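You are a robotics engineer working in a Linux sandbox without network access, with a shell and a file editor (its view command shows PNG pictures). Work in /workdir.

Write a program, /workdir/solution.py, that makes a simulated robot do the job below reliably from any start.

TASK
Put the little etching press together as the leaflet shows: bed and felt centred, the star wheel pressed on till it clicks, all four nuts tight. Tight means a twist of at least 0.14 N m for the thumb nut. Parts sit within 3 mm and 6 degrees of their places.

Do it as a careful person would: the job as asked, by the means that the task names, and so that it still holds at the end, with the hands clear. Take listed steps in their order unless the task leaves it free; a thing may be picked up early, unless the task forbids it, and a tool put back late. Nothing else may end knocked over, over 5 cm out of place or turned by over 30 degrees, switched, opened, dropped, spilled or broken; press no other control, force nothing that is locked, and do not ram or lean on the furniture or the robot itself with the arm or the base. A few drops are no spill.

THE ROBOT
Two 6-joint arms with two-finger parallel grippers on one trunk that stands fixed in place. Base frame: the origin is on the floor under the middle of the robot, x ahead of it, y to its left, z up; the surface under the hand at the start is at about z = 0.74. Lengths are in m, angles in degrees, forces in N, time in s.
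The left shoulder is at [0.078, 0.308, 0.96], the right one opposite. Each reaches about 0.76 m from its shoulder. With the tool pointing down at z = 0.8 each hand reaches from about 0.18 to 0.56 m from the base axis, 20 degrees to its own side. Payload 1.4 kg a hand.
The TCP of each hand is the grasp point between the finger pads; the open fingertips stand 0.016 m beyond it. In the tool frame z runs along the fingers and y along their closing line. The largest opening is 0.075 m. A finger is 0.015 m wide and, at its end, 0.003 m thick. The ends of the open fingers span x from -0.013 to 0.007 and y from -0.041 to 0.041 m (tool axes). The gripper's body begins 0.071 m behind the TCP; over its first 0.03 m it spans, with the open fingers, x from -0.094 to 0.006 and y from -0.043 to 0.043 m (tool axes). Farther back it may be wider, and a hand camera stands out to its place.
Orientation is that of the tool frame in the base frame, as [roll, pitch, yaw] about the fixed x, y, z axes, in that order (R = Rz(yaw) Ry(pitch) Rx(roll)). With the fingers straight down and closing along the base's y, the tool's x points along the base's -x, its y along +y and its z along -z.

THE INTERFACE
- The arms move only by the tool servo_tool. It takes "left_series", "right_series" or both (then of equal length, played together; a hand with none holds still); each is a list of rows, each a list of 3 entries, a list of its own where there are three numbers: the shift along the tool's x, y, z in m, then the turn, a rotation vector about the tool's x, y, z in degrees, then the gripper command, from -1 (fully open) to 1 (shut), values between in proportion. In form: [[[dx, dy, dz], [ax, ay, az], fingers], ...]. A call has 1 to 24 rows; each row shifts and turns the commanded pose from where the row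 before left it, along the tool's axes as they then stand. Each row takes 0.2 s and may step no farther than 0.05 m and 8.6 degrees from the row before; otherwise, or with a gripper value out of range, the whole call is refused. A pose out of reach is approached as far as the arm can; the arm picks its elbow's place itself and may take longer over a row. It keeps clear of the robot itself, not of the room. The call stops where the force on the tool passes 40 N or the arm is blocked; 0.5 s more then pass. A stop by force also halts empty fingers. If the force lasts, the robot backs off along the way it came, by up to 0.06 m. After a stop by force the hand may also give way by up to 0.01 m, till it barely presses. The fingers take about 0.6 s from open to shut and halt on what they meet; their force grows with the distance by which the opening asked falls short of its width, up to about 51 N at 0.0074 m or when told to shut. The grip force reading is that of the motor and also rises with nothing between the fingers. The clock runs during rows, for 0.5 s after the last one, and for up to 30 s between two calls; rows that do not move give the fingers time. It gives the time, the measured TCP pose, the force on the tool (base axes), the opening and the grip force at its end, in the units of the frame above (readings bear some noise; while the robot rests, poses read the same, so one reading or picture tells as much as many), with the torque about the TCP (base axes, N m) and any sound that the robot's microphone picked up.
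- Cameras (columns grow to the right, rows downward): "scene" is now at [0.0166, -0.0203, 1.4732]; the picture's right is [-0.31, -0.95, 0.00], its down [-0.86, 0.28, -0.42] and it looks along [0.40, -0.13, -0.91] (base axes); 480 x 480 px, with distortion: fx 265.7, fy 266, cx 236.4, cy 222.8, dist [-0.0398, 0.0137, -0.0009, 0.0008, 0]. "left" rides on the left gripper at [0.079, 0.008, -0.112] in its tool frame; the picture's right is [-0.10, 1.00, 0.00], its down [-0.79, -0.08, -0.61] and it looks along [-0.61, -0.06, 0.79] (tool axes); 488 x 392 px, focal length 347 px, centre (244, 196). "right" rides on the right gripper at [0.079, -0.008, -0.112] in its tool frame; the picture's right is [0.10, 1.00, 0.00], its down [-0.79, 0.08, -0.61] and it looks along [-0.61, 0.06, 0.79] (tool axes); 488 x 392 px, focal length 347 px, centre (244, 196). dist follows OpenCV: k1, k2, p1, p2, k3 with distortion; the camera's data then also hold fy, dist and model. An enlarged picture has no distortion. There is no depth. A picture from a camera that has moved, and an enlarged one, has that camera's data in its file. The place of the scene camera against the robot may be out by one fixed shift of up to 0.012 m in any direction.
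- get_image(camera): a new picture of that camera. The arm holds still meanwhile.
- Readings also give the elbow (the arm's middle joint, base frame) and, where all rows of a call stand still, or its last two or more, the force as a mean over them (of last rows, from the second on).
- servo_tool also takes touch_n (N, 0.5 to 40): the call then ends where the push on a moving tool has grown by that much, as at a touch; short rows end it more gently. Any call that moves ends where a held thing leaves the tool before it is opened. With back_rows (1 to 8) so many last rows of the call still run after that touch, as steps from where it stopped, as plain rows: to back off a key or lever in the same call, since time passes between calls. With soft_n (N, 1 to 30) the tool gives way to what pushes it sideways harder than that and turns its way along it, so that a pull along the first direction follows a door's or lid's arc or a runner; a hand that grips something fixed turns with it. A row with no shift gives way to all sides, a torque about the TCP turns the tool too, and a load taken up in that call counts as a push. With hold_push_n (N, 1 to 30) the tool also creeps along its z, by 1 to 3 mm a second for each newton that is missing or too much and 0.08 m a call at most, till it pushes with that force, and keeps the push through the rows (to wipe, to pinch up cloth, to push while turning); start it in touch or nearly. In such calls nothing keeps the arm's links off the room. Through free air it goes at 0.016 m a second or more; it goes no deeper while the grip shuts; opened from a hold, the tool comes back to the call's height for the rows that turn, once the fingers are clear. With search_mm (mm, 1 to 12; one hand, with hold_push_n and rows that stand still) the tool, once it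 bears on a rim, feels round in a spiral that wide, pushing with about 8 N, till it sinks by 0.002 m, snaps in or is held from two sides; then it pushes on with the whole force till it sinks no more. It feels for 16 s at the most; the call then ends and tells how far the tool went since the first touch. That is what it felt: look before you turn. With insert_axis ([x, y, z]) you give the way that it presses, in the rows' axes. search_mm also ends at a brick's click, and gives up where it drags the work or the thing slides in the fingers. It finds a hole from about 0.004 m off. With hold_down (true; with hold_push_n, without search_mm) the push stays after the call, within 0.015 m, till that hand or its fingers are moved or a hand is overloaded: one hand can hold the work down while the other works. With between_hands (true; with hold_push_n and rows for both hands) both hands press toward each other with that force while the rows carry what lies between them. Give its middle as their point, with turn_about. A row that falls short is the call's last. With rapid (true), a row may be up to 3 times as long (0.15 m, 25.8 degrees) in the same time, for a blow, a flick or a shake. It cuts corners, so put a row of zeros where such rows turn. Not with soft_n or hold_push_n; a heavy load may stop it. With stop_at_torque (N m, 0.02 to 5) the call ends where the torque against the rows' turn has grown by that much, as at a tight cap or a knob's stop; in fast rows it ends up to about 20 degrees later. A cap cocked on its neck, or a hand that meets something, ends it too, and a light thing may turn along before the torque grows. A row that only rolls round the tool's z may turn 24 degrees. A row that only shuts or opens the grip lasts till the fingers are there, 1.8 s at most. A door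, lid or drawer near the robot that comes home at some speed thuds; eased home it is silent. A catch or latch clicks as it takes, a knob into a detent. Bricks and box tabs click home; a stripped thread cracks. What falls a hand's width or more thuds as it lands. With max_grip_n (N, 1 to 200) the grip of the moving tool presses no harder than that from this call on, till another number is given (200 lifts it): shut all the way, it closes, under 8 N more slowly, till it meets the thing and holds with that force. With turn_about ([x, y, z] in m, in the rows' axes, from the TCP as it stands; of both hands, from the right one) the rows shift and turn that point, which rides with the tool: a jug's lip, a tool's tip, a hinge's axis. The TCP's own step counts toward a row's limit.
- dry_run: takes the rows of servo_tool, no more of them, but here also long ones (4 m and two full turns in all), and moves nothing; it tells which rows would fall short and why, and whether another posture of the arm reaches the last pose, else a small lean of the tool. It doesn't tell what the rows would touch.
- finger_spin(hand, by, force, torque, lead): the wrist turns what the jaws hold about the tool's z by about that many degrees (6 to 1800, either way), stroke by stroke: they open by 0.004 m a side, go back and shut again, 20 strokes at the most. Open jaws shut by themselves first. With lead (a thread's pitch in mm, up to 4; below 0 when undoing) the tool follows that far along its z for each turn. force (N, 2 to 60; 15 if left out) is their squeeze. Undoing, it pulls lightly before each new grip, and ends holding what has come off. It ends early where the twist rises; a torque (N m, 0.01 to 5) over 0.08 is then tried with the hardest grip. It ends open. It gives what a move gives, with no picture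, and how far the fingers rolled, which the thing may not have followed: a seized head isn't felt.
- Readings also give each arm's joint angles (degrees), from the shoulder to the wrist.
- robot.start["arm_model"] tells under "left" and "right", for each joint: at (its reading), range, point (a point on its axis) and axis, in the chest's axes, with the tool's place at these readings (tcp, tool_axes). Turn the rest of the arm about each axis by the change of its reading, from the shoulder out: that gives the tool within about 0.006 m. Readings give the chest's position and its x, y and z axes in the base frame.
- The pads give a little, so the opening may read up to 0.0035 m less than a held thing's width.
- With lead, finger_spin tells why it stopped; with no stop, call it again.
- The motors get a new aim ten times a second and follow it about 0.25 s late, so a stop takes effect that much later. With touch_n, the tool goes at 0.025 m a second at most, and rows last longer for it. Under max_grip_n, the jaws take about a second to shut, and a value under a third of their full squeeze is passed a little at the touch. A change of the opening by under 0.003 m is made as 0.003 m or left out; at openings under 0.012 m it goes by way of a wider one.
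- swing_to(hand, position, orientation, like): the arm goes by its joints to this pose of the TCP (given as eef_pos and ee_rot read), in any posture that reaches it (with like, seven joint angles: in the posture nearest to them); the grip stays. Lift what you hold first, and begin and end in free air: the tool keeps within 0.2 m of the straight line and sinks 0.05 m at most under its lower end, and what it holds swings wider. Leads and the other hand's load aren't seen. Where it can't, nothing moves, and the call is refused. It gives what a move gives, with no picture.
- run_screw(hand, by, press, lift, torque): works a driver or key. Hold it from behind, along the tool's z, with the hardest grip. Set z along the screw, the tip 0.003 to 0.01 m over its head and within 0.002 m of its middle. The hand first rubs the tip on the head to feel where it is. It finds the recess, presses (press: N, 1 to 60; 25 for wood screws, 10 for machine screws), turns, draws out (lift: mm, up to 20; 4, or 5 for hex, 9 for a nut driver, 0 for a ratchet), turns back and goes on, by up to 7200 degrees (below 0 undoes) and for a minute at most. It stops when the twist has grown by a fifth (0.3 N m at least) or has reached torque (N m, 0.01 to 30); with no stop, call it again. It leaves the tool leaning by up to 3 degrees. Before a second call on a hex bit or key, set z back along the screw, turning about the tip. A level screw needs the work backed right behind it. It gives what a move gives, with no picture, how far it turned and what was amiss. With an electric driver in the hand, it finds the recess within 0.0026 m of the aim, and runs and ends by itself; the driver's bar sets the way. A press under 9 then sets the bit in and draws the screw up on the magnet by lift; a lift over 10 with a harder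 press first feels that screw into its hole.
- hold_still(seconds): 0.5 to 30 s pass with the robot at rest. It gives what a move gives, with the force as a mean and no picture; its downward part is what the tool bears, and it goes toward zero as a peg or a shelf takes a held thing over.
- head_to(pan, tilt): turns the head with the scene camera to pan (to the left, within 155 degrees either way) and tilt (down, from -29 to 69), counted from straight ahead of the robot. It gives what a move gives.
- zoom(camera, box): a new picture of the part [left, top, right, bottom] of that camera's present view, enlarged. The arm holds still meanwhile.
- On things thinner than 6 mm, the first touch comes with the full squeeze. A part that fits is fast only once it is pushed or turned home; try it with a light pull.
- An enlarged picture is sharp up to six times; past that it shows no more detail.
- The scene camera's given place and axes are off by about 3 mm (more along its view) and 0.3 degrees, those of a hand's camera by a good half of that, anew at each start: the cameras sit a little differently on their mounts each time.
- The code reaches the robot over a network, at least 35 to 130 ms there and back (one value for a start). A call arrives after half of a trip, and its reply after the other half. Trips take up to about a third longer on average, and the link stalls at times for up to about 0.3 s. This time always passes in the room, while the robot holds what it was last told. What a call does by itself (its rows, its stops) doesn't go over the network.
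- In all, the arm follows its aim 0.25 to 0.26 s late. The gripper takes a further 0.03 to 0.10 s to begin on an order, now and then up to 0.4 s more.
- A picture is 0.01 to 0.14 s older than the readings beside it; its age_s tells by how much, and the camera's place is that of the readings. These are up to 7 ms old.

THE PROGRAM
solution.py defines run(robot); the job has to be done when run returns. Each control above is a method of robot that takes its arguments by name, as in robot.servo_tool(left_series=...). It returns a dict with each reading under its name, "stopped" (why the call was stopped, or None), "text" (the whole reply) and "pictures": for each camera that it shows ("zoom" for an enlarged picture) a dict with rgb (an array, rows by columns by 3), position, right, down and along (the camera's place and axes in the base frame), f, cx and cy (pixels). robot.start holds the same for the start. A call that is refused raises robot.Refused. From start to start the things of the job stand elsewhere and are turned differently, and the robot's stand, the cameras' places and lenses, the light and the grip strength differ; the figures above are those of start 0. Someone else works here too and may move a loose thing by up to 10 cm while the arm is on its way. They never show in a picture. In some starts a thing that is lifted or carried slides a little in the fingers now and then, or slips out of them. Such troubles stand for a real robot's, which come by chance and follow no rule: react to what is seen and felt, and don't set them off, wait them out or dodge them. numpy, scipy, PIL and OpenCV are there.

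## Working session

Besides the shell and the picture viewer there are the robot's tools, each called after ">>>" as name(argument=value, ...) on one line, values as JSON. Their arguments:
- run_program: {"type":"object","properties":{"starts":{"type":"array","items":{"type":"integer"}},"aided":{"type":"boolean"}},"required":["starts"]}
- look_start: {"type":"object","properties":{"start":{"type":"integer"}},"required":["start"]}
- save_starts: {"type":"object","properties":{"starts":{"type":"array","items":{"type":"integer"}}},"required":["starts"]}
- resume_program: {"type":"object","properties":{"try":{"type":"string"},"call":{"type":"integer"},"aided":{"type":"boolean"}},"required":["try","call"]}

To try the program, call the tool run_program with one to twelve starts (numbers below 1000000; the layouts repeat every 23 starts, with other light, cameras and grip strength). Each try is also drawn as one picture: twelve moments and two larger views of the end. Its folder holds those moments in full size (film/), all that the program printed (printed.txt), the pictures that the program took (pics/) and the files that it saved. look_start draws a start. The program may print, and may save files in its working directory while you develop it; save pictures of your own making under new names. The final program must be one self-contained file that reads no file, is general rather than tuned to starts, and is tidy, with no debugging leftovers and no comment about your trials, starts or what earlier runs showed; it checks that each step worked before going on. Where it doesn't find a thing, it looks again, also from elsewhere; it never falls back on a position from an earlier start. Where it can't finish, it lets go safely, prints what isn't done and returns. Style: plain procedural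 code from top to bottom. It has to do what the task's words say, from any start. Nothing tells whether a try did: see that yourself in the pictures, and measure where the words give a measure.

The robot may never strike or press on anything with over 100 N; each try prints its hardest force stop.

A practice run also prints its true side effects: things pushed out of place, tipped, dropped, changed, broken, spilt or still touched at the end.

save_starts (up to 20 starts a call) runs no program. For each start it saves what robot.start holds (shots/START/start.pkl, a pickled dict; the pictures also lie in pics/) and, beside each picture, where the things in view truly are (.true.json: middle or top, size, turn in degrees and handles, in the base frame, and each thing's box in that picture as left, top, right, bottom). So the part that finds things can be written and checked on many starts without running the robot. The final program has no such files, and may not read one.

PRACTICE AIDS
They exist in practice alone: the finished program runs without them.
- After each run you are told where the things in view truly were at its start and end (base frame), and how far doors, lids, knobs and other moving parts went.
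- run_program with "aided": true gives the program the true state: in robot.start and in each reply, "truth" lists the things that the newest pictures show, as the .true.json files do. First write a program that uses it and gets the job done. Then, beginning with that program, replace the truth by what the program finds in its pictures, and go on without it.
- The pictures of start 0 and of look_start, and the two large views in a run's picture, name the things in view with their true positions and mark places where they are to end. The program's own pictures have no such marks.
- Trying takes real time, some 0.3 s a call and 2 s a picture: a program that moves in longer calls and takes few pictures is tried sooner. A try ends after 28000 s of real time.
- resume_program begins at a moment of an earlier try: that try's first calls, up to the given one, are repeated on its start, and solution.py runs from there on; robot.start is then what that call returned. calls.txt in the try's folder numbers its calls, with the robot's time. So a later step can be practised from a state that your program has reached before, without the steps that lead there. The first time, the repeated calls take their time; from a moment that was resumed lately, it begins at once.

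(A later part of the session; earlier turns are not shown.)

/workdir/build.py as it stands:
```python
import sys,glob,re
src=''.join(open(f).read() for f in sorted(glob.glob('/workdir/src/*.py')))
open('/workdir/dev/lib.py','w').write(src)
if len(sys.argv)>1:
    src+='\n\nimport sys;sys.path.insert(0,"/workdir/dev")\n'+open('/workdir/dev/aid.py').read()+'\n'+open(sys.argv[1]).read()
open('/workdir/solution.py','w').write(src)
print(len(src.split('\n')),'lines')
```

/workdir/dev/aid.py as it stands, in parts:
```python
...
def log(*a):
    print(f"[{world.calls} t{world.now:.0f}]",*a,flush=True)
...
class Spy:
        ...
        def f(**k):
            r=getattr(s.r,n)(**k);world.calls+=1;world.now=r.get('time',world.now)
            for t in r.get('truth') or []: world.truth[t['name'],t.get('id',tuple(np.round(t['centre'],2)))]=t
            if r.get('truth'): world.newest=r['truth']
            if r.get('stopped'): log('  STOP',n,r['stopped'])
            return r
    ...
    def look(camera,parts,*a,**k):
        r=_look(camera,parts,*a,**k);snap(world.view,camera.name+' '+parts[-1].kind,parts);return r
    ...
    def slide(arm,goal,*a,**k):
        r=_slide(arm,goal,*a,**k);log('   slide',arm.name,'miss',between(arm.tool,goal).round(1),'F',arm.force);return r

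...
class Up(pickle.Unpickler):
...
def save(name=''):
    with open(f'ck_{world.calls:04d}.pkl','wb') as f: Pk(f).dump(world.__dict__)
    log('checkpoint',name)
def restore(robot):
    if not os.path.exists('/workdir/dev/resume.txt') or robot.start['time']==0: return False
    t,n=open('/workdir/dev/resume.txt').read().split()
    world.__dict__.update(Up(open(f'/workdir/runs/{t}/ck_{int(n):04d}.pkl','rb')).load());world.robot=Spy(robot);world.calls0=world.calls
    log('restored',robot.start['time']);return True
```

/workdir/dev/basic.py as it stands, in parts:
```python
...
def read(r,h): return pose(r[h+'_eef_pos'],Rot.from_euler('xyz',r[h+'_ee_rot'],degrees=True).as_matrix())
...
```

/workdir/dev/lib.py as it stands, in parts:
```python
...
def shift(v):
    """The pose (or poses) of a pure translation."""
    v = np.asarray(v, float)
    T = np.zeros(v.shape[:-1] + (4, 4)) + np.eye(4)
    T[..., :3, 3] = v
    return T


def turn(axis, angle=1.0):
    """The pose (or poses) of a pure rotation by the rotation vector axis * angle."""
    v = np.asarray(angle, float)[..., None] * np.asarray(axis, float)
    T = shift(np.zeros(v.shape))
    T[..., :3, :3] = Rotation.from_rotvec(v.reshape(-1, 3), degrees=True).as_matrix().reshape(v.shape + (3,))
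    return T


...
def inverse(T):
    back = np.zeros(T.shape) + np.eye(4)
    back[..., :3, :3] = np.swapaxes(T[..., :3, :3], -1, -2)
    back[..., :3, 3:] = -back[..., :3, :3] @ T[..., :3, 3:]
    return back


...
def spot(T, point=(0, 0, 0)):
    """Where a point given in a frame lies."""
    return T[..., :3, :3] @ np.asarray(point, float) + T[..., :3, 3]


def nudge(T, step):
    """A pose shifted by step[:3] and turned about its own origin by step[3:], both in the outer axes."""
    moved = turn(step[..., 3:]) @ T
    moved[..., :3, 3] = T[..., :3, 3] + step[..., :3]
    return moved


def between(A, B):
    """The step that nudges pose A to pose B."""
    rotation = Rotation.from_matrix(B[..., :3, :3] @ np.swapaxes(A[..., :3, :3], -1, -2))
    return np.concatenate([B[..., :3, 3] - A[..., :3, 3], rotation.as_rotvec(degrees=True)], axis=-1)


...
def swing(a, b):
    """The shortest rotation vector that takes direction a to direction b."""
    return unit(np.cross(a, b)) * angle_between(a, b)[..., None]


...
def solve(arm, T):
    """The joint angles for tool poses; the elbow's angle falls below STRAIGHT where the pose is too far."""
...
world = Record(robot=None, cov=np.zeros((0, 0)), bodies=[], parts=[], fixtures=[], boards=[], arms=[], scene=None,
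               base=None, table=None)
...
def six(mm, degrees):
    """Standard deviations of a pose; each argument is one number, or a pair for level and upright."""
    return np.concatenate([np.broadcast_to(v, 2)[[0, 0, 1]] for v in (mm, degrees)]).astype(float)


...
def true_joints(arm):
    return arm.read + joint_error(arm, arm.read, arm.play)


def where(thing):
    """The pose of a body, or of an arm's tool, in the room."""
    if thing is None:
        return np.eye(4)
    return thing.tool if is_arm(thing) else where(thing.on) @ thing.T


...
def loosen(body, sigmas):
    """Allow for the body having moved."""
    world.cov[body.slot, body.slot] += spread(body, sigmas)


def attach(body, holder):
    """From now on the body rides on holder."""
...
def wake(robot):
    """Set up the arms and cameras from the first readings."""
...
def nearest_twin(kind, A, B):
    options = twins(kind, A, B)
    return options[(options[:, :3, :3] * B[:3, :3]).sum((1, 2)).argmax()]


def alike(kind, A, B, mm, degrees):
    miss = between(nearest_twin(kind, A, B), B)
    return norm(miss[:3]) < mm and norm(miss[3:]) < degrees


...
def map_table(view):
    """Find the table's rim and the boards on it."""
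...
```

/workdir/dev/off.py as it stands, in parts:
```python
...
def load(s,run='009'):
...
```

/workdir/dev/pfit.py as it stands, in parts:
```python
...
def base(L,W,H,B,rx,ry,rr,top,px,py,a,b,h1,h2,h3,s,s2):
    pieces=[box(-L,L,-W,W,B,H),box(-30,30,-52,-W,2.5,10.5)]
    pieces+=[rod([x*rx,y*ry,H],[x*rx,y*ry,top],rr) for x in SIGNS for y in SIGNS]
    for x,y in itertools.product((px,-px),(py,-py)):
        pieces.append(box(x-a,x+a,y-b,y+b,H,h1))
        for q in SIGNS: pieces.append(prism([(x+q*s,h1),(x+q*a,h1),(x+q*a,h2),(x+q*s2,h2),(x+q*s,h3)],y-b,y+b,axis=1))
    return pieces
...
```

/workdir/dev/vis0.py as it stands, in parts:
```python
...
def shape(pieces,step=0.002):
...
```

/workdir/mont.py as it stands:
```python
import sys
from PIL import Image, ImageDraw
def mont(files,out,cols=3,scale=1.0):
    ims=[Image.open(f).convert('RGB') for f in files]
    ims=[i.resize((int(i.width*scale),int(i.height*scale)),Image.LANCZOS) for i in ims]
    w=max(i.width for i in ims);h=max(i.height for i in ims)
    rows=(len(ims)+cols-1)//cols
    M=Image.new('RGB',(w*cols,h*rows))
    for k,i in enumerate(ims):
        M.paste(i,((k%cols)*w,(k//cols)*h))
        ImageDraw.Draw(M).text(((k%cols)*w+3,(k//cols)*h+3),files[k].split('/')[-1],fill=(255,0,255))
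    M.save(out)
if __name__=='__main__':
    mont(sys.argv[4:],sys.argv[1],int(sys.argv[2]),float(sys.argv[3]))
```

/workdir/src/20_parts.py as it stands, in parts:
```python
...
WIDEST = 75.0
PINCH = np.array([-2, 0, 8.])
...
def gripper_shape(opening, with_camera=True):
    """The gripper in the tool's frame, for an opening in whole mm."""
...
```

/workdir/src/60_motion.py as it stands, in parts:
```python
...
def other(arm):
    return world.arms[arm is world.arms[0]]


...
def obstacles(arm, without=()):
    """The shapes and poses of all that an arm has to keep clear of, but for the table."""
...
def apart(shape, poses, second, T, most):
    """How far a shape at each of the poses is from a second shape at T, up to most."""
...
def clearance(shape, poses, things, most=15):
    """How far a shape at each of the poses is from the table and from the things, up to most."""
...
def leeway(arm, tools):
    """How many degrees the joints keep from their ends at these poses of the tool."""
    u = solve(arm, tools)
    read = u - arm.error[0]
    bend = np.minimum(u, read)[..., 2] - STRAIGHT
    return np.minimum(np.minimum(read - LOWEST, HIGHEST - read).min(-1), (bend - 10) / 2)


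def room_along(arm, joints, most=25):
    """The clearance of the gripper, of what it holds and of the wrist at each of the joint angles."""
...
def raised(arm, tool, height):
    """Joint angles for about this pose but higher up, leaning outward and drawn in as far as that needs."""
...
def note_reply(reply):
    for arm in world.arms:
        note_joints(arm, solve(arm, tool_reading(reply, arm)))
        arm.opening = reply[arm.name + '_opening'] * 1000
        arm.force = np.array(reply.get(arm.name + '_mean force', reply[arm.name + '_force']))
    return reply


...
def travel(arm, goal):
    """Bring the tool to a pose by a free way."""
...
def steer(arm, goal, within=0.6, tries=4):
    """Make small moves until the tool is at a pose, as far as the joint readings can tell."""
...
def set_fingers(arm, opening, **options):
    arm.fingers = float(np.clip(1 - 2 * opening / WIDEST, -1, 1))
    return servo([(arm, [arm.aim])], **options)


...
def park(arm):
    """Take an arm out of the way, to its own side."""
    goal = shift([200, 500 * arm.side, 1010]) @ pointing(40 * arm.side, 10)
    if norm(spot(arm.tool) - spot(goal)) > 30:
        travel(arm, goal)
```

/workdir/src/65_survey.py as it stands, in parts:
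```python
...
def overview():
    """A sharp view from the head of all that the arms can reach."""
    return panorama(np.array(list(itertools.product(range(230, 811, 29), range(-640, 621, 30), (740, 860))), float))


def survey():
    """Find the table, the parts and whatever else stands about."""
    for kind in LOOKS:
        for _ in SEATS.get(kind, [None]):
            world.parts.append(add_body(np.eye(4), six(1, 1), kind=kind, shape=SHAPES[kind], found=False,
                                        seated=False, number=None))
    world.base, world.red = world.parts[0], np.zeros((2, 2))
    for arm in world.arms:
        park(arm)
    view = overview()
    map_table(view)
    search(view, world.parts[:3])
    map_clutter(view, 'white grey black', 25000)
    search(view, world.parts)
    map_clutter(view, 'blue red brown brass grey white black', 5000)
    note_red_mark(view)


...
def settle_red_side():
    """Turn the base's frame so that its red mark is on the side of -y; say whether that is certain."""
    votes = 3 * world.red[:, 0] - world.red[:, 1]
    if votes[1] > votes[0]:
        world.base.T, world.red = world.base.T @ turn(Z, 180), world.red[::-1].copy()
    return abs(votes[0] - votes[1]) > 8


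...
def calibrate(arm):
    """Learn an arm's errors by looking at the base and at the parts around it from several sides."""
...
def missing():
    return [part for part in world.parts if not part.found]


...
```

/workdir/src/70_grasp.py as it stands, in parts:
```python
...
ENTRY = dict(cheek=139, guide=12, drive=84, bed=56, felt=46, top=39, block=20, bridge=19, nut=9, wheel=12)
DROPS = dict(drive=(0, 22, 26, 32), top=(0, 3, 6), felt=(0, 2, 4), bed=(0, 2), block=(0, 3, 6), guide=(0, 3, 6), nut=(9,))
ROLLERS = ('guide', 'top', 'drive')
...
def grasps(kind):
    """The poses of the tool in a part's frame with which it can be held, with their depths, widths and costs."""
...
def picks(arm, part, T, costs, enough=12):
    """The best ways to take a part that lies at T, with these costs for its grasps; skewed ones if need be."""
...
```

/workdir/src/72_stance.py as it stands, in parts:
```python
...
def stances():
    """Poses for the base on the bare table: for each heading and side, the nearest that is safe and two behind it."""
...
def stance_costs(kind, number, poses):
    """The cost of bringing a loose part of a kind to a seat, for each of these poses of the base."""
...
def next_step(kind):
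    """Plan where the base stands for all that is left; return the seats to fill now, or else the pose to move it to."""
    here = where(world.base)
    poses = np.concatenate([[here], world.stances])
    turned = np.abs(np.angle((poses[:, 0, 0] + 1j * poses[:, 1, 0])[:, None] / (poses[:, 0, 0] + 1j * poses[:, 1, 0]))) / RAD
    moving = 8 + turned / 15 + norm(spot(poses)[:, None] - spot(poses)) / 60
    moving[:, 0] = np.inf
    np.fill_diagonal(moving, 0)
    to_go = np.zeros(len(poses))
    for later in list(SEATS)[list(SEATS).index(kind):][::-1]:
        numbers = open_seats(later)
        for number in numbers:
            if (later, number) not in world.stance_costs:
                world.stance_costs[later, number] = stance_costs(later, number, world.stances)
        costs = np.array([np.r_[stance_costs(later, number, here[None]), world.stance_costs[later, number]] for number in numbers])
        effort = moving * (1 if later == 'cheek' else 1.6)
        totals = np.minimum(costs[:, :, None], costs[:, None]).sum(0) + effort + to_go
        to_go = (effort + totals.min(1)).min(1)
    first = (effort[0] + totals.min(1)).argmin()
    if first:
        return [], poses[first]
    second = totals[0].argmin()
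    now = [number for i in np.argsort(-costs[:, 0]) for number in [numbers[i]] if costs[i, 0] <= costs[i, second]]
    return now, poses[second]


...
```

```bash
cd /workdir && cat src/75_skills.py dev/aid.py dev/plan.py dev/off.py dev/x_nut.py dev/x_base.py
```

```text
# ---------------------------------------------------------------- taking and placing

SQUEEZE = dict(felt=6, nut=25)


def lifted(T, height):
    return shift(height * Z) @ T


def use(arm):
    """Get the other arm out of the way."""
    if not other(arm).load:
        park(other(arm))


def hover_above(arm, tool, opening):
    """The lowest pose over a pose of the tool that keeps well clear of everything."""
    poses = shift(np.arange(20, 96, 5)[:, None] * Z) @ tool
    room = np.where(leeway(arm, poses) > 1, clearance(gripper_shape(round(opening)), poses, obstacles(arm), 12), -9)
    return poses[room.argmax()]


def opening_for(arm, part, tool, width):
    """How wide to open for a grasp, so as to be about as far from the part as from what is next to it."""
    openings = np.minimum(width + np.array([6, 8, 11, 14, 18]), WIDEST).round().astype(int)
    things = obstacles(arm)
    rooms = [min(apart(gripper_shape(w), tool[None], shape, T, 9)[0] for shape, T in things) for w in openings]
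    return openings[np.argmax(rooms)]


def grip(arm, part, hold, width):
    """Take hold of a part, with the tool at the pose hold in its frame; False if the part is not as expected."""
    use(arm)
    planned = where(part)
    opening = opening_for(arm, part, planned @ hold, width)
    arm.fingers = 1 - 2 * opening / WIDEST
    travel(arm, hover_above(arm, planned @ hold, opening))
    loosen(part, six((2, 1), (1, 2)))
    if not look(arm.camera, [part]):
        part.found = False
        return False
    if not alike(part.kind, where(part), planned, 8, 7):
        return False
    hold = inverse(where(part)) @ nearest_twin(part.kind, where(part), planned) @ hold if part is not world.base else hold
    if leeway(arm, where(part) @ hold) < 0:
        return False
    over = max(10.0, apply(where(part), part.shape.corners)[:, 2].max() - spot(where(part) @ hold, 16 * Z)[2] + 5)
    over = min(over, spot(arm.tool)[2] - spot(where(part) @ hold)[2])
    slide(arm, lifted(where(part) @ hold, over))
    look(arm.camera, [part])
    steer(arm, lifted(where(part) @ hold, over - 1), 1.2)
    blocked = slide(arm, where(part) @ hold, 4, touch_n=4)
    if blocked and spot(arm.tool)[2] - spot(where(part) @ hold)[2] > 3:
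        slide(arm, lifted(arm.tool, over))
        return False
    if not blocked:
        steer(arm, where(part) @ hold, 1.2, 2)
    set_fingers(arm, 0, max_grip_n=SQUEEZE.get(part.kind, 200))
    if not -7 < arm.opening - width < 3:
        set_fingers(arm, opening)
        slide(arm, lifted(arm.tool, over))
        loosen(part, six((5, 1), (3, 10)))
        return False
    attach(part, arm)
    arm.load, arm.width = part, width
    loosen(part, np.array([0.6, 2, 0.6, 3, 1, 3]))
    assume(part, nudge(part.T, np.r_[0, -(part.T @ hold @ np.r_[PINCH, 1])[1], 0, 0, 0, 0]), np.array([99, 0.8, 99, 99, 99, 99]))
    return True


def let_go(arm, onto, spare=8):
    """Open the fingers a little; the part stays on the base or (None) in the room."""
    part, arm.load = arm.load, None
    attach(part, onto)
    loosen(part, six(1.5, 2))
    set_fingers(arm, min(arm.width + spare, WIDEST))


def seat_miss(part, seat):
    """The step from where a part is to its seat, in the base's axes."""
    return between(nearest_twin(part.kind, inverse(where(world.base)) @ where(part), seat), seat)


def over_seat(arm, seat, height):
    """The pose of the tool that holds its load so far out from a seat."""
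    return where(world.base) @ shift(height * way_out(arm.load.kind)) @ seat @ inverse(arm.load.T)


def measure(arm, cameras):
    """Look at the load and the press; say whether the load was seen."""
    part, seen = arm.load, False
    points = np.r_[apply(where(part), part.shape.corners), apply(where(world.base), world.base.shape.corners)]
    for camera in cameras:
        seen |= part in look(camera, [world.base, part], points)
    return seen


def line_up(arm, seat, height, within=0.8):
    """Bring the load to a height over its seat, by sight."""
    for _ in range(3):
        steer(arm, over_seat(arm, seat, height), within)
        measure(arm, [arm.camera, world.scene])
        if norm(between(arm.tool, over_seat(arm, seat, height))[:2]) < within:
            return
    steer(arm, over_seat(arm, seat, height), within)
import pickle,time,os,sys
np.set_printoptions(precision=2,suppress=True,linewidth=200)
NAMES={'press base':'base','side cheek':'cheek','guide roller':'guide','long drive roller':'drive','star wheel':'wheel','press bed':'bed','press felt':'felt','black top roller':'top','pressure block':'block','bridge bar':'bridge','thumb nut':'nut'}
def draw(view,shape,T,things=(),k=1.0,img=None,col=(255,0,255)):
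    if img is None: img=cv2.resize(view.rgb,None,fx=k,fy=k,interpolation=cv2.INTER_CUBIC)
    for u,v in edge_samples(shape,T,view,where(view.camera),things).uv*k-0.5: cv2.circle(img,(int(u*16),int(v*16)),8,col,-1,cv2.LINE_AA,4)
    return img
def sheet(ims,f,cols=2):
    h=max(i.shape[0] for i in ims);w=max(i.shape[1] for i in ims);M=np.zeros((h*((len(ims)+cols-1)//cols),w*cols,3),np.uint8)
    for k,i in enumerate(ims): M[k//cols*h:k//cols*h+i.shape[0],k%cols*w:k%cols*w+i.shape[1]]=i
    cv2.imwrite(f,M[...,::-1])

# ---- development logging
world.shots=[];world.calls=0
def log(*a):
    print(f"[{world.calls} t{world.now:.0f}]",*a,flush=True)
world.now=0;world.truth={}
class Spy:
    def __init__(s,r): s.r=r;s.start=r.start;s.Refused=r.Refused
    def __getattr__(s,n):
        def f(**k):
            r=getattr(s.r,n)(**k);world.calls+=1;world.now=r.get('time',world.now)
            for t in r.get('truth') or []: world.truth[t['name'],t.get('id',tuple(np.round(t['centre'],2)))]=t
            if r.get('truth'): world.newest=r['truth']
            if r.get('stopped'): log('  STOP',n,r['stopped'])
            return r
        return f
def snap(view,name,parts=None,k=None):
    img=None;k=k or 1.0
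    img=cv2.resize(view.rgb,None,fx=k,fy=k,interpolation=cv2.INTER_CUBIC)
    for p in parts or [p for p in world.parts if p.found]:
        if (apply(inverse(where(view.camera))@where(p),p.shape.corners)[:,2]>20).all(): draw(view,p.shape,where(p),screens(p,view),k,img)
    cv2.putText(img,name,(4,16),0,.55,(255,255,0),2)
    cv2.imwrite(f'v_{world.calls:04d}_{name.replace(" ","_")}.jpg',img[...,::-1],[1,88])
def off_truth(p):
    c=spot(where(p),(p.shape.low+p.shape.high)/2);ts=[t for t in getattr(world,'newest',[]) if NAMES.get(t['name'])==p.kind]
    if not ts: return ''
    return min((c-np.array(t['centre'])*1000 for t in ts),key=norm).round(1)
if 'sight' in globals() and __name__!='off' and 'lib' not in sys.modules:
    _sight=sight
    def sight(part,view,*a,**k):
        before=where(part);ok=_sight(part,view,*a,**k);f=part.last
        log('   see',view.camera.name,part.kind,ok,f'{f.score:.2f} n{f.amount:.0f}',f's{f.surprise:.1f} {f.step.round(1)}' if f.score else '',off_truth(part))
        return ok
    _look=look
    def look(camera,parts,*a,**k):
        r=_look(camera,parts,*a,**k);snap(world.view,camera.name+' '+parts[-1].kind,parts);return r
    _slide=slide
    def slide(arm,goal,*a,**k):
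        r=_slide(arm,goal,*a,**k);log('   slide',arm.name,'miss',between(arm.tool,goal).round(1),'F',arm.force);return r

class Pk(pickle.Pickler):
    def persistent_id(s,o):
        if o is Record: return 'R'
        if isinstance(o,Spy): return 'robot'
        if o is getattr(world,'view',0): return 'none'
        for k,v in SHAPES.items():
            if o is v: return k
    def reducer_override(s,o):
        if isinstance(o,Record): return (Record,(),o.__dict__)
        return NotImplemented
class Up(pickle.Unpickler):
    def persistent_load(s,k): return Record if k=='R' else None if k in('robot','none') else SHAPES[k]
def save(name=''):
    with open(f'ck_{world.calls:04d}.pkl','wb') as f: Pk(f).dump(world.__dict__)
    log('checkpoint',name)
def restore(robot):
    if not os.path.exists('/workdir/dev/resume.txt') or robot.start['time']==0: return False
    t,n=open('/workdir/dev/resume.txt').read().split()
    world.__dict__.update(Up(open(f'/workdir/runs/{t}/ck_{int(n):04d}.pkl','rb')).load());world.robot=Spy(robot);world.calls0=world.calls
    log('restored',robot.start['time']);return True
from off import *
from col import truth_pose
import json,glob
STAND={0:(0,0),1:(0,50),7:(50,50),13:(50,100),10:(100,100),2:(100,150),16:(150,150),4:(100,200),3:(100,250)}
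def scene(s,yaw=0):
    reset();st=pickle.load(open('/workdir/shots/0/start.pkl','rb'))
    class R: start=st
    wake(R)
    for a in world.arms:
        a.read=solve(a,shift([200,500*a.side,1010])@pointing(40*a.side,10));a.tool=forward(a,a.read)
    d=np.r_[STAND[s],0];world.d=d
    for c in ((440,110),(445,-410)): world.boards.append(add_body(shift(np.r_[c,TABLE]+d),six(1,1),shape=make_shape([box(-150,150,-120,120,0,9)],4)))
    world.fixtures.append(Record(shape=make_shape([box(630,1000,-420,30,740,1020)],50),T=shift(d),on=None,found=True))
    world.rim=np.array([[245,-900,740],[245,700,740],[1000,700,740],[1000,-900,740.]])+d;world.table=ConvexHull(world.rim[:,:2]).equations
    def P(k,x,y,z,yaw):
        p=add_body(shift(np.r_[x,y,z]+d)@turn(Z,yaw),six(1,1),kind=k,shape=SHAPES[k],found=True,seated=False,number=None);world.parts.append(p);return p
    world.base=P('base',450,-150,744,yaw)
    for y in (60,170): P('cheek',555,y,749,90)
    for y in (28,80): P('guide',400,y,756,90)
    P('drive',382,-327,764,-90);P('wheel',335,-480,749,45);P('bed',552,-415,762,90);P('felt',470,-445,759.5,90);P('top',385,-389,764,90)
    P('block',381,218,763,144);P('block',395,140,763,90)
    for y in (60,170): P('bridge',475,y,762,90)
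    for x,y in ((297,223),(295,171),(438,120),(330,60)): P('nut',x,y,756,0)
if __name__=='__main__':
  for k in SEATS:
    t0=time.time();n=len(grasps(k).costs);print(k,n,[len(ways(k,i).costs) for i in range(len(SEATS[k]))],np.round(ways(k,0).costs.min(),1),round(time.time()-t0),end='; ',flush=True)
  print()
  for a in sys.argv[1:]:
    s,yaw=map(int,a.split(':'));scene(s,yaw);t0=time.time();world.stances=stances();world.stance_costs={};o=[f'{len(world.stances)}']
    for kind in SEATS:
      while open_seats(kind):
        now,B=next_step(kind)
        if not now: world.base.T=B;o.append(f"MOVE({B[0,3]:.0f},{B[1,3]:.0f},{np.arctan2(B[1,0],B[0,0])/RAD:.0f}) {time.time()-t0:.0f}s");continue
        n=now[0];p=[p for p in parts_of(kind) if not p.seated][0]
        c=direct_picks(p,n,where(p))
        if c: c=c[0];q=seat_plan(c.arm,p,n,c.square,c.width);o.append(f"{kind} {c.arm.name[0]}{c.cost:.0f}"+(f" d{q.drop:.0f}" if q and q.drop else '' if q else ' NOSEAT'))
        else:
            pl=free_places(p,[]);ow=onward_costs(p,pl,where(world.base));c=detour_picks(p,pl,ow) if len(pl) else [];o.append(f"{kind} VIA({len(pl)}) "+(f"{c[0].arm.name[0]}{c[0].cost:.0f}" if c else 'NONE'))
        p.T=SEATS[kind][n];p.on=world.base;p.seated=True;p.number=n
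    print(s,STAND[s],' | '.join(o),f'{time.time()-t0:.0f}s',flush=True)
from lib import *
exec(open('/workdir/dev/aid.py').read())
import lib
def reset():
    world.cov=np.zeros((0,0))
    for k in ('bodies','parts','fixtures','boards','arms'): setattr(world,k,[])
    world.base=None
def load(s,run='009'):
    st,tiles,truth,reply,wide=pickle.load(open(f'/workdir/runs/{run}_start{s}/cap.pkl','rb'))
    reset()
    class R: start=st
    wake(R);note_reply(reply)
    T={}
    for tl in truth:
        for t in tl or []: T[(t['name'],tuple(t['centre']))]=t
    return tiles,list(T.values()),wide
def mosaic(tiles,f=1200):
    spans=np.array([[(np.array(c)-[t['cx'],t['cy']])/t['f']*f for c in ([0,0],t['rgb'].shape[1::-1])] for t in tiles])
    low=np.floor(spans[:,0].min(0));size=np.ceil(spans[:,1].max(0)-low).astype(int)
    rgb=np.zeros((size[1],size[0],3),np.uint8)
    for t,(a,b) in zip(tiles,spans-low):
        k=f/t['f'];i,j=np.ceil(a+2).astype(int),np.floor(b-2).astype(int)
        M=np.array([[k,0,0],[0,k,0]]);M[:,2]=a-i+0.5*k-0.5
        rgb[i[1]:j[1],i[0]:j[0]]=cv2.warpAffine(t['rgb'],M,tuple(map(int,j-i)),flags=cv2.INTER_CUBIC,borderMode=cv2.BORDER_REPLICATE)
    return make_view(world.scene,rgb,f,-low)
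if __name__=='__main__':
    ims=[]
    for s in (3,16):
        tiles,truth,wide=load(s);v=mosaic(tiles);print(v.size,[round(t['f']) for t in tiles],[t['name'] for t in truth]);ims.append(cv2.resize(v.rgb,None,fx=.65,fy=.65,interpolation=cv2.INTER_AREA))
    sheet(ims,'/tmp/a.png',1)
def run(robot):
    if not restore(robot):
        wake(Spy(robot));survey();arm=world.arms[1];calibrate(arm);log(settle_red_side(),world.red);save()
    arm=world.arms[1]
    nut=min(parts_of('nut'),key=lambda p:where(p)[1,3])
    B=where(world.base);seat=min(SEATS['nut'],key=lambda S:norm(spot(B@S)-[60,-300,900]));seat=lifted(seat,9)
    for _ in range(3):
        find_missing()
        c=direct_plan(nut,seat,where(nut),np.where(np.abs(grasps('nut').poses[:,2,2])>.999,0,np.inf));g=grasps('nut');log(c.arm.name,c.cost)
        ok=grip(c.arm,nut,g.poses[c.hold],g.widths[c.hold]);log('grip',ok,arm.opening,world.reply['right_grasp_force'])
        if ok: break
    slide(arm,lifted(arm.tool,30));look(arm.camera,[nut]);log(between(np.eye(4),inverse(nut.T)))
    c=seat_options(arm,nut,seat,inverse(nut.T)[None],np.array([23.2]),np.zeros(1))[0]
    travel(arm,over_seat(arm,c.seat,18));line_up(arm,c.seat,7);save()
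    st=slide(arm,over_seat(arm,c.seat,-12),2,touch_n=3);log(st,seat_miss(nut,c.seat));measure(arm,[arm.camera]);log(seat_miss(nut,c.seat));save()
    for by in (360,720):
        r=world.robot.finger_spin(hand='right',by=by,force=15,lead=1.0);note_reply(r);arm.aim=tool_reading(r,arm);log(r['text'][r['text'].find('head pan'):],arm.read,arm.force)
        if arm.load: arm.load=None;attach(nut,world.base)
        loosen(nut,six((1,4),(2,20)));look(arm.camera,[world.base,nut],apply(where(nut),nut.shape.corners*3));log(seat_miss(nut,c.seat))
def still(arm):
    r=note_reply(world.robot.hold_still(seconds=1));log('still',arm.force,r[arm.name+'_torque'],arm.opening)
def see(arm):
    loosen(world.base,six(3,3));look(world.scene,[world.base]);look(arm.camera,[world.base]);log('base',between(np.eye(4),where(world.base)),'in hand',between(world.h0,world.base.T))
def run(robot):
    if not restore(robot):
        wake(Spy(robot));survey();arm=world.arms[1];calibrate(arm);log(settle_red_side(),world.red);save()
    arm=world.arms[1];b=world.base;g=grasps('base')
    c=pick_costs(arm,b,where(b),g.costs);i=c.argmin();log(c[i],between(np.eye(4),g.poses[i]))
    log(grip(arm,b,g.poses[i],g.widths[i]),arm.opening);world.h0=b.T;still(arm);save()
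    T0=arm.tool
    slide(arm,lifted(T0,6),3);still(arm);see(arm)
    slide(arm,lifted(T0,20),3);still(arm);see(arm)
    slide(arm,T0,3);still(arm);see(arm)
    slide(arm,shift([0,40,0])@T0,5);still(arm);see(arm)
    slide(arm,shift([0,0,0])@T0,5);still(arm);see(arm)
    slide(arm,nudge(T0,np.r_[70,20,2,0,0,35.]),5);still(arm);see(arm)
    let_go(arm,None);slide(arm,lifted(arm.tool,90));park(arm)
```

View /workdir/start0/pics/000_scene.png

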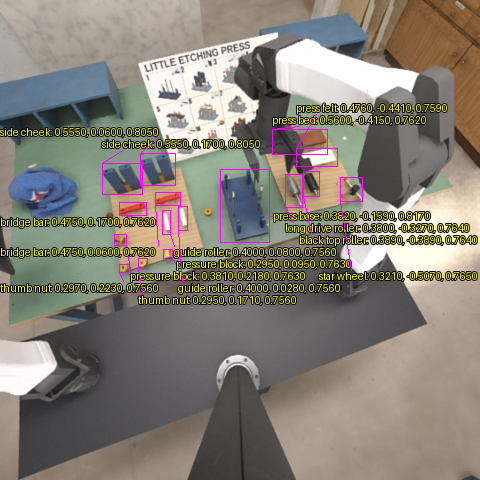

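```bash
cd /workdir && ls pics runs | head -60; ls runs/001* runs/002* | head -60; python3 -c "
import json
for t in json.load(open('shots/0/pics/000_scene.true.json')): print(t)
" 2>&1 | cut -c1-260 | head -40
```

```text
pics:

runs:
002_start1
003_start0
004_start0
005_start0
006_start0
006_start11
006_start7
007_start19
007_start5
008_start0
009_start0
009_start10
009_start12
009_start13
009_start14
009_start16
009_start3
009_start7
010_start0
010_start12
011_start12
012_start3
012_start7
013_start3
014_start0
015_start0
016_start0
017_start0
018_start0
runs/002_start1:
pics
time_s
thingsls: cannot access 'runs/001*': No such file or directory
```

```bash
cd /workdir && python3 -c "
import json
for t in json.load(open('shots/0/pics/000_scene.true.json'))['things']: print(t)
" 2>&1 | cut -c1-230 | head -30; ls runs/003_start0/pics runs/004_start0/pics runs/005_start0/pics | head -60; ls /tmp/*.png | head -30
```

```text
{'name': 'press base', 'centre': [0.382, -0.159, 0.817], 'size': [0.21, 0.102, 0.155], 'yaw': -4.0, 'tilt': 0, 'foot_top_z': [0.74, 0.895], 'box': [220, 169, 269, 242]}
{'name': 'side cheek', 'centre': [0.555, 0.17, 0.805], 'size': [0.078, 0.016, 0.112], 'yaw': -90.0, 'tilt': 0, 'foot_top_z': [0.749, 0.86], 'box': [102, 163, 142, 194]}
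{'name': 'pressure block', 'centre': [0.381, 0.218, 0.763], 'size': [0.02, 0.023, 0.028], 'yaw': 144.0, 'tilt': 0, 'foot_top_z': [0.749, 0.777], 'box': [114, 234, 126, 245]}
{'name': 'bridge bar', 'centre': [0.475, 0.17, 0.762], 'size': [0.078, 0.016, 0.01], 'yaw': -90.0, 'tilt': 0, 'foot_top_z': [0.757, 0.767], 'box': [119, 202, 146, 215]}
{'name': 'guide roller', 'centre': [0.4, 0.08, 0.756], 'size': [0.014, 0.014, 0.082], 'yaw': -90.0, 'tilt': 90, 'foot_top_z': [0.749, 0.763], 'box': [162, 210, 170, 234]}
{'name': 'side cheek', 'centre': [0.555, 0.06, 0.805], 'size': [0.078, 0.016, 0.112], 'yaw': -90.0, 'tilt': 0, 'foot_top_z': [0.749, 0.86], 'box': [140, 153, 175, 185]}
{'name': 'pressure block', 'centre': [0.295, 0.095, 0.763], 'size': [0.02, 0.023, 0.028], 'yaw': -94.0, 'tilt': 0, 'foot_top_z': [0.749, 0.777], 'box': [163, 249, 172, 259]}
{'name': 'bridge bar', 'centre': [0.475, 0.06, 0.762], 'size': [0.078, 0.016, 0.01], 'yaw': -90.0, 'tilt': 0, 'foot_top_z': [0.757, 0.767], 'box': [155, 192, 180, 205]}
{'name': 'guide roller', 'centre': [0.4, 0.028, 0.756], 'size': [0.014, 0.014, 0.082], 'yaw': -90.0, 'tilt': 90, 'foot_top_z': [0.749, 0.763], 'box': [178, 206, 187, 230]}
{'name': 'long drive roller', 'centre': [0.38, -0.327, 0.764], 'size': [0.03, 0.03, 0.117], 'yaw': -93.0, 'tilt': 90, 'foot_top_z': [0.748, 0.78], 'box': [285, 174, 302, 207]}
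{'name': 'black top roller', 'centre': [0.389, -0.389, 0.764], 'size': [0.03, 0.03, 0.094], 'yaw': -93.0, 'tilt': 90, 'foot_top_z': [0.748, 0.78], 'box': [303, 171, 319, 196]}
{'name': 'press bed', 'centre': [0.56, -0.415, 0.762], 'size': [0.2, 0.056, 0.01], 'yaw': -93.0, 'tilt': 0, 'foot_top_z': [0.757, 0.767], 'box': [272, 129, 327, 154]}
{'name': 'press felt', 'centre': [0.476, -0.441, 0.759], 'size': [0.14, 0.054, 0.005], 'yaw': -93.0, 'tilt': 0, 'foot_top_z': [0.757, 0.762], 'box': [296, 148, 337, 166]}
{'name': 'star wheel', 'centre': [0.321, -0.507, 0.765], 'size': [0.104, 0.104, 0.032], 'yaw': 99.0, 'tilt': 0, 'foot_top_z': [0.749, 0.781], 'box': [340, 177, 362, 201]}
{'name': 'thumb nut', 'centre': [0.297, 0.223, 0.756], 'size': [0.024, 0.024, 0.014], 'yaw': 25.0, 'tilt': 0, 'foot_top_z': [0.749, 0.763], 'box': [119, 264, 129, 272]}
{'name': 'thumb nut', 'centre': [0.295, 0.171, 0.756], 'size': [0.024, 0.024, 0.014], 'yaw': -135.0, 'tilt': 0, 'foot_top_z': [0.749, 0.763], 'box': [138, 258, 147, 268]}
runs/003_start0/pics:
000_left.json
000_left.png
000_right.json
000_right.png
000_scene.json
000_scene.png
002_scene.json
002_scene.png
003_zoom.json
003_zoom.png
004_zoom.json
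004_zoom.png
005_zoom.json
005_zoom.png
006_zoom.json
006_zoom.png
007_zoom.json
007_zoom.png
008_zoom.json
008_zoom.png
009_zoom.json
009_zoom.png
010_zoom.json
010_zoom.png
011_zoom.json
011_zoom.png

runs/004_start0/pics:
000_left.json
000_left.png
000_right.json
000_right.png
000_scene.json
000_scene.png
096_right.json
096_right.png
097_zoom.json
097_zoom.png

runs/005_start0/pics:
000_left.json
000_left.png
000_right.json
000_right.png
000_scene.json
000_scene.png
002_right.json
002_right.png
003_zoom.json
003_zoom.png
005_right.json
005_right.png
006_zoom.json
006_zoom.png
009_right.json
009_right.png
010_zoom.json
010_zoom.png
012_right.json
/tmp/a.png
/tmp/b.png
/tmp/c.png
/tmp/g0.png
/tmp/g1.png
/tmp/m.png
```

```bash
cd /workdir && python3 mont.py /tmp/m.png 5 0.5 runs/003_start0/pics/00[3-9]_zoom.png runs/003_start0/pics/01[01]_zoom.png runs/004_start0/pics/097_zoom.png
```

```text
(no output)
```

View /tmp/m.png

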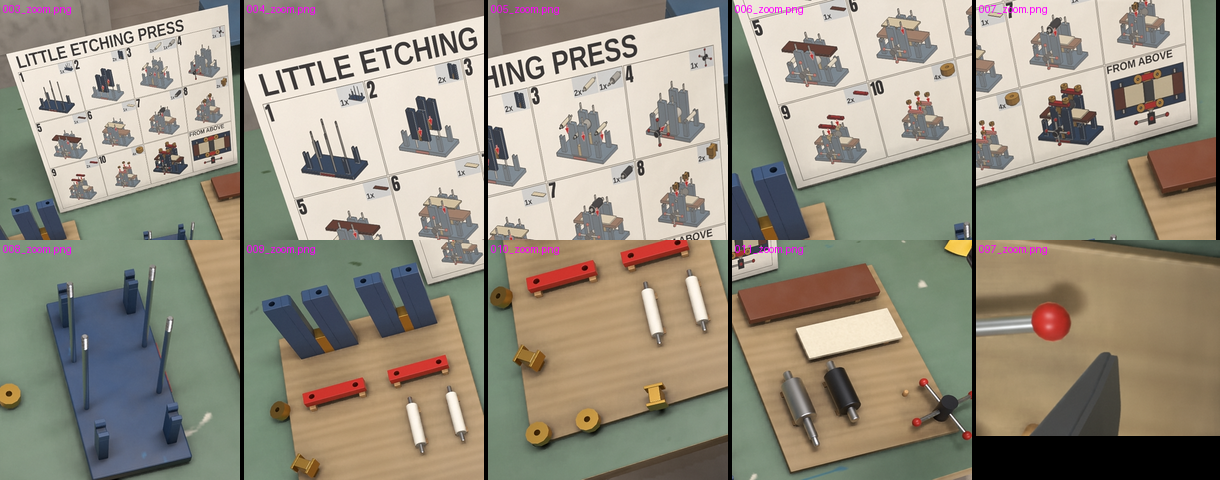

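```bash
cd /workdir && python3 - <<'E'
import re
s=open('src/72_stance.py').read()
s=s.replace("""        for number in numbers:
            if (later, number) not in world.stance_costs:
                world.stance_costs[later, number] = stance_costs(later, number, world.stances)
        costs = np.array([np.r_[stance_costs(later, number, here[None]), world.stance_costs[later, number]] for number in numbers])
""","""        key = (later, *numbers)
        if key not in world.stance_costs:
            world.stance_costs[key] = [stance_costs(later, number, world.stances) for number in numbers]
        costs = np.c_[[stance_costs(later, number, here[None]) for number in numbers], world.stance_costs[key]]
""")
open('src/72_stance.py','w').write(s)
s=open('src/70_grasp.py').read()
s=s.replace("drive=(0, 22, 26, 32)","drive=(0, 18, 22, 26, 30, 34, 38)")
open('src/70_grasp.py','w').write(s)
E
cat > src/75_skills.py <<'E'


# ---------------------------------------------------------------- taking and letting go

SQUEEZE = dict(felt=6, nut=25)


def lifted(T, height):
    return shift(height * Z) @ T


def use(arm):
    """Get the other arm out of the way."""
    if not other(arm).load:
        park(other(arm))


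def hover_above(arm, tool, opening):
    """The lowest pose over a pose of the tool that keeps well clear of everything."""
    poses = shift(np.arange(20, 96, 5)[:, None] * Z) @ tool
    room = np.where(leeway(arm, poses) > 1, clearance(gripper_shape(round(opening)), poses, obstacles(arm), 12), -9)
    return poses[room.argmax()]


def opening_for(arm, tool, width):
    """How wide to open at a pose of the tool, so as to be about as far from the part as from what is next to it."""
    openings = np.minimum(width + np.array([6, 8, 11, 14, 18]), WIDEST).round().astype(int)
    things = obstacles(arm)
    rooms = [min(apart(gripper_shape(w), tool[None], shape, T, 9)[0] for shape, T in things) for w in openings]
    return openings[np.argmax(rooms)]


def reach_for(part, pick):
    """Bring the open fingers round a part; False if it is not where it was expected."""
    arm, planned = pick.arm, where(part)

    def target():
        return (where(part) if part is world.base else nearest_twin(part.kind, where(part), planned)) @ pick.hold

    use(arm)
    opening = opening_for(arm, target(), pick.span)
    arm.fingers = 1 - 2 * opening / WIDEST
    travel(arm, hover_above(arm, target(), opening))
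    if part is not world.base:
        loosen(part, six((2, 1), (1, 2)))
    if not look(arm.camera, [part]):
        part.found = False
        return False
    if not alike(part.kind, where(part), planned, 8, 7) or leeway(arm, target()) < 0:
        return False
    poses = shift(np.arange(8, spot(arm.tool)[2] - spot(target())[2] + 9, 2.)[:, None] * Z) @ target()
    room = clearance(gripper_shape(round(pick.width - 4)), poses, [(part.shape, where(part))], 5)
    over = 8 + 2 * (np.flatnonzero(room < 4).max(initial=-1) + 1)
    slide(arm, lifted(target(), over))
    look(arm.camera, [part])
    steer(arm, lifted(target(), over - 1), 1.2)
    blocked = slide(arm, target(), 4, touch_n=4)
    if blocked and spot(arm.tool)[2] - spot(target())[2] > 3:
        slide(arm, lifted(arm.tool, over))
        loosen(part, six((3, 1), (2, 5)))
        return False
    if not blocked:
        steer(arm, target(), 1.2, 2)
    pick.closing = (target() @ inverse(pick.hold) @ pick.square)[:3, 1]
    pick.middle = spot(target() @ inverse(pick.hold) @ pick.square, PINCH)
    return True


def grip(part, pick):
    """Take hold of a part; False if that did not work."""
    arm = pick.arm
    if not reach_for(part, pick):
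        return False
    opening = arm.opening
    set_fingers(arm, 0, max_grip_n=SQUEEZE.get(part.kind, 200))
    if not -7 < arm.opening - pick.width < 3:
        set_fingers(arm, opening)
        slide(arm, hover_above(arm, arm.tool, opening))
        loosen(part, six((5, 1), (3, 10)))
        return False
    attach(part, arm)
    arm.load, arm.width, arm.gripped = part, pick.width, arm.opening
    if part is not world.base:
        middle = spot(inverse(arm.tool), pick.middle)
        part.T = shift(middle * [1, 0, 1]) @ turn(swing(arm.tool[:3, :3].T @ pick.closing, Y)) @ shift(-middle) @ part.T
    loosen(part, np.array([0.8, 1.2, 0.8, 2, 2, 2]))
    return True


def let_go(arm, onto, spare=8):
    """Open the fingers a little; the part stays on the base or (None) in the room."""
    part, arm.load = arm.load, None
    attach(part, onto)
    loosen(part, six(1.5, 2))
    set_fingers(arm, min(arm.width + spare, WIDEST))
E
python3 - <<'E'
s=open('/workdir/src/65_survey.py').read()
s+='''

def get_ready():
    """Find everything, and learn the errors of both arms."""
    survey()
    for arm in world.arms:
        use(arm)
        calibrate(arm)
    settle_red_side()
    map_table(world.overview)
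    world.stances, world.stance_costs = stances(), {}
'''
s=s.replace("    view = overview()\n    map_table(view)","    view = world.overview = overview()\n    map_table(view)")
open('/workdir/src/65_survey.py','w').write(s)
E
cat > dev/x_base.py <<'E'
def still(arm):
    r=note_reply(world.robot.hold_still(seconds=1));log('still',arm.force,r[arm.name+'_torque'],arm.opening)
def see(arm):
    loosen(world.base,six(3,3));look(world.scene,[world.base]);look(arm.camera,[world.base]);log('base',between(np.eye(4),where(world.base)),'in hand',between(world.h0,world.base.T))
def run(robot):
    if not restore(robot):
        wake(Spy(robot));get_ready();log(world.red,[spot(b.T) for b in world.boards],[p.kind for p in missing()]);save()
    arm=world.arms[1];b=world.base;g=grasps('base')
    c=picks(arm,b,where(b),g.costs)[0];log(c.cost,between(np.eye(4),c.hold))
    log(grip(b,c),arm.opening);world.h0=b.T;still(arm);save()
    T0=arm.tool
    slide(arm,lifted(T0,6),3);still(arm);see(arm)
    slide(arm,lifted(T0,20),3);still(arm);see(arm)
    slide(arm,T0,3);still(arm);see(arm)
    slide(arm,shift([0,40,0])@T0,5);still(arm);see(arm)
    slide(arm,shift([0,0,0])@T0,5);still(arm);see(arm)
    slide(arm,nudge(T0,np.r_[70,20,2,0,0,35.]),5);still(arm);see(arm)
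    let_go(arm,None);slide(arm,lifted(arm.tool,90));park(arm)
E
sed -i "s/if o is getattr(world,'view',0): return 'none'/if o is getattr(world,'view',0) or o is getattr(world,'overview',0): return 'none'/" dev/aid.py
python3 build.py dev/x_base.py; cd dev; timeout 400 python3 plan.py 10:-102
```

```text
2026 lines
cheek 688 [426, 426] 0.0 1; guide 288 [1306, 1306] 0.0 7; drive 416 [44] 13.6 3; wheel 144 [514] 0.0 1; bed 1250 [396] 0.0 2; felt 952 [348] 2.3 2; top 288 [302] 0.2 3; block 3744 [1102, 1102] 0.0 5; bridge 1728 [226, 226] 0.2 1; nut 576 [384, 384, 384, 384] 3.0 1; 
10 (100, 100) 192 | MOVE(422,-50,-75) 1s | cheek l4 | cheek l3 | guide r18 | guide l5 | drive r17 d38 | wheel r7 | bed VIA(84) NONE | felt r14 | top r3 d3 | block l2 d3 | block l3 | bridge l11 | bridge l12 | nut VIA(560) l17 | nut VIA(560) r17 | MOVE(404,-30,90) 12s | nut VIA(560) l8 | nut l7 d9 14s
```

>>> run_program(starts=[0])

```text
start 0: the program crashed; ended at 70 s after 32 calls; force stops 0; side effects: none; picture: runs/019_start0/film.png
truly, at the start (base frame, m): press base middle [0.382, -0.159, 0.817], turned -4.0 degrees; side cheek middle [0.555, 0.17, 0.805], turned -90.0 degrees; pressure block middle [0.381, 0.218, 0.763], turned 144.0 degrees; bridge bar middle [0.475, 0.17, 0.762], turned -90.0 degrees; guide roller middle [0.4, 0.08, 0.756], turned -90.0 degrees; side cheek middle [0.555, 0.06, 0.805], turned -90.0 degrees; pressure block middle [0.295, 0.095, 0.763], turned -94.0 degrees; bridge bar middle [0.475, 0.06, 0.762], turned -90.0 degrees; guide roller middle [0.4, 0.028, 0.756], turned -90.0 degrees; long drive roller middle [0.38, -0.327, 0.764], turned -93.0 degrees; black top roller middle [0.389, -0.389, 0.764], turned -93.0 degrees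; press bed middle [0.56, -0.415, 0.762], turned -93.0 degrees; press felt middle [0.476, -0.441, 0.759], turned -93.0 degrees; star wheel middle [0.321, -0.507, 0.765], turned 99.0 degrees; thumb nut middle [0.297, 0.223, 0.756], turned 25.0 degrees; thumb nut middle [0.295, 0.171, 0.756], turned -135.0 degrees
truly, at the end (base frame, m): press base middle [0.382, -0.159, 0.817], turned -4.0 degrees; side cheek middle [0.555, 0.17, 0.805], turned -90.0 degrees; pressure block middle [0.381, 0.218, 0.763], turned 144.0 degrees; bridge bar middle [0.475, 0.17, 0.762], turned -90.0 degrees; guide roller middle [0.4, 0.08, 0.756], turned -90.0 degrees; side cheek middle [0.555, 0.06, 0.805], turned -90.0 degrees; pressure block middle [0.295, 0.095, 0.763], turned -94.0 degrees; bridge bar middle [0.475, 0.06, 0.762], turned -90.0 degrees; guide roller middle [0.4, 0.028, 0.756], turned -90.0 degrees; long drive roller middle [0.38, -0.327, 0.764], turned -93.0 degrees; black top roller middle [0.389, -0.389, 0.764], turned -93.0 degrees; press bed middle [0.56, -0.415, 0.762], turned -93.0 degrees; press felt middle [0.476, -0.441, 0.759], turned -93.0 degrees; star wheel middle [0.321, -0.507, 0.765], turned 99.0 degrees; thumb nut middle [0.297, 0.223, 0.756], turned 25.0 degrees; thumb nut middle [0.295, 0.171, 0.756], turned -135.0 degrees
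[20 t35]    see left base True 0.77 n811 s2.1 [  4.9 -27.8  21.2  -4.3  -2.4   0.8] 
[20 t35]    see left bridge True 0.86 n82 s1.5 [ 1.1 -1.9 -2.4 -0.  -0.2  0.1] 
[20 t35]    see left guide True 0.79 n100 s1.0 [-0.2  0.5 -0.5 -0.1  0.1  0. ] 
[22 t39]    see left base True 0.76 n1027 s2.6 [-1.2 -2.3  3.5 -0.1  0.3  0.1] 
[22 t39]    see left drive True 0.74 n112 s1.7 [ 1.2 -1.1  0.  -0.  -0.   0.3] 
[24 t45]    see left base True 0.79 n934 s3.4 [-3.6  2.  -4.3 -0.   0.3 -0.4] 
[24 t45]    see left drive True 0.69 n88 s2.6 [-3.1  0.5 -1.8  0.1 -0.1 -0.3] 
[24 t45]    see left nut True 0.82 n68 s1.2 [ 0.4 -1.4 -0.3 -0.   0.  -0.2] 
[28 t60]    see right base True 0.76 n837 s1.0 [14.2  3.2  3.7  0.7 -2.2 -0.3] 
[28 t60]    see right drive True 0.66 n130 s2.2 [ 1.5  0.4 -2.8  0.1  0.1 -0.3] 
[28 t60]    see right top True 0.77 n107 s3.8 [ 4.8 -3.5 -6.7  0.2 -2.2  0.2] 
[28 t60]    see right block True 0.65 n81 s1.5 [-1.5  0.4  0.3  0.1 -0.1 -0.3] 
[30 t64]    see right base True 0.79 n834 s1.5 [0.6 0.6 0.2 0.3 0.  0.2] 
[32 t69]    see right base True 0.71 n894 s2.9 [ 0.1  3.1  1.5 -0.1 -0.   0.3] 
[32 t69]    see right bridge True 0.81 n68 s1.7 [-0.8  0.8  2.5  0.1 -0.1 -0. ] 
[32 t69]    see right guide True 0.72 n84 s1.2 [ 0.6  0.5 -0.5 -0.   0.   0. ] 
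[32 t69] [[28.7  28.7 ]
 [ 0.   39.54]] [array([ 437.9 , -408.67,  740.  ]), array([431.96, 118.08, 740.  ])] []
[32 t69] checkpoint 
[32 t69] 2.3256885387787816 [  -0.    -38.67   68.27 -116.4  -116.4   -20.53]
Traceback (most recent call last):
  File "solution.py", line 2017, in run
    log(grip(b,c),arm.opening);world.h0=b.T;still(arm);save()
        ~~~~^^^^^
  File "solution.py", line 1909, in grip
    if not reach_for(part, pick):
           ~~~~~~~~~^^^^^^^^^^^^
  File "solution.py", line 1880, in reach_for
    travel(arm, hover_above(arm, target(), opening))
    ~~~~~~^^^^^^^^^^^^^^^^^^^^^^^^^^^^^^^^^^^^^^^^^^
  File "solution.py", line 1292, in travel
    poses = in_rows(arm, aims_for(arm, route(arm, goal)))
                                       ~~~~~^^^^^^^^^^^
  File "solution.py", line 1230, in route
    raise Trouble(f'no free way for the {arm.name} arm')
<run_path>.Trouble: no free way for the right arm
```

```bash
cd /workdir && cat > dev/ck.py <<'E'
from off import *
def ck(run,n):
    import glob
    d=glob.glob(f'/workdir/runs/{run}*')[0]
    world.__dict__.update(Up(open(f'{d}/ck_{int(n):04d}.pkl','rb')).load())
E
cat > /tmp/t.py <<'E'
import sys;sys.path.insert(0,'/workdir/dev')
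from ck import *
ck('019',32)
arm=world.arms[1];b=world.base;g=grasps('base')
c=picks(arm,b,where(b),g.costs)[0]
T=where(b)@c.hold;op=opening_for(arm,T,c.span);arm.fingers=1-2*op/WIDEST
H=hover_above(arm,T,op);print(op,spot(T),spot(H),true_joints(arm),solve(arm,H),room_along(arm,np.array([true_joints(arm),solve(arm,H)])))
for h in (30,70,120): print(raised(arm,H,h),raised(arm,arm.tool,h))
poses = shift(np.arange(20, 96, 5)[:, None] * Z) @ T
print(clearance(gripper_shape(round(op)), poses, obstacles(arm), 12))
print([(f.shape.low,f.shape.high) for f in world.fixtures])
E
python3 /tmp/t.py
```

```text
70 [ 372.87 -196.16  812.28] [ 372.87 -196.16  832.28] [23.38 16.44 98.41 72.09 -7.3  42.38] [  1.11  19.88 123.5   34.84 -19.9   95.31] [25.  7.]
[  1.11  15.83 120.71  41.68 -19.9   95.31] [23.38 15.55 92.68 78.71 -7.3  42.38]
[  1.11  11.59 115.83  50.81 -19.9   95.31] [22.85 10.25 89.21 81.67 -8.35 41.77]
[  1.11   8.2  107.89  62.13 -19.9   95.31] [22.25  6.89 81.19 87.24 -9.51 41.21]
[4. 4. 4. 4. 4. 4. 4. 4. 4. 4. 4. 4. 4. 4. 4. 4.]
[(array([ 621.39, -540.01,  740.  ]), array([1046.33,   41.08, 1020.  ])), (array([ 878.6 , -666.11,  740.  ]), array([1021.79, -576.86,  768.4 ])), (array([ 554.36, -839.09,  740.  ]), array([ 786.65, -614.  ,  880.74])), (array([880.3 , 278.39, 740.  ]), array([1034.05,  338.24,  761.96])), (array([880.34, 404.31, 740.  ]), array([1024.51,  478.57,  765.75])), (array([531.58, 341.08, 740.  ]), array([769.34, 534.13, 871.52]))]
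```

```bash
cd /workdir && sed -i 's/poses = shift(np.arange(20, 96, 5)\[:, None\] \* Z) @ tool/poses = shift(np.arange(20, 141, 5)[:, None] * Z) @ tool/' src/75_skills.py && echo "019_start0 32" > dev/resume.txt && python3 build.py dev/x_base.py && tail -3 runs/019_start0/calls.txt | cut -c1-150
```

```text
2026 lines
30 64.4 s zoom
31 69.3 s servo_tool
32 69.5 s zoom
```

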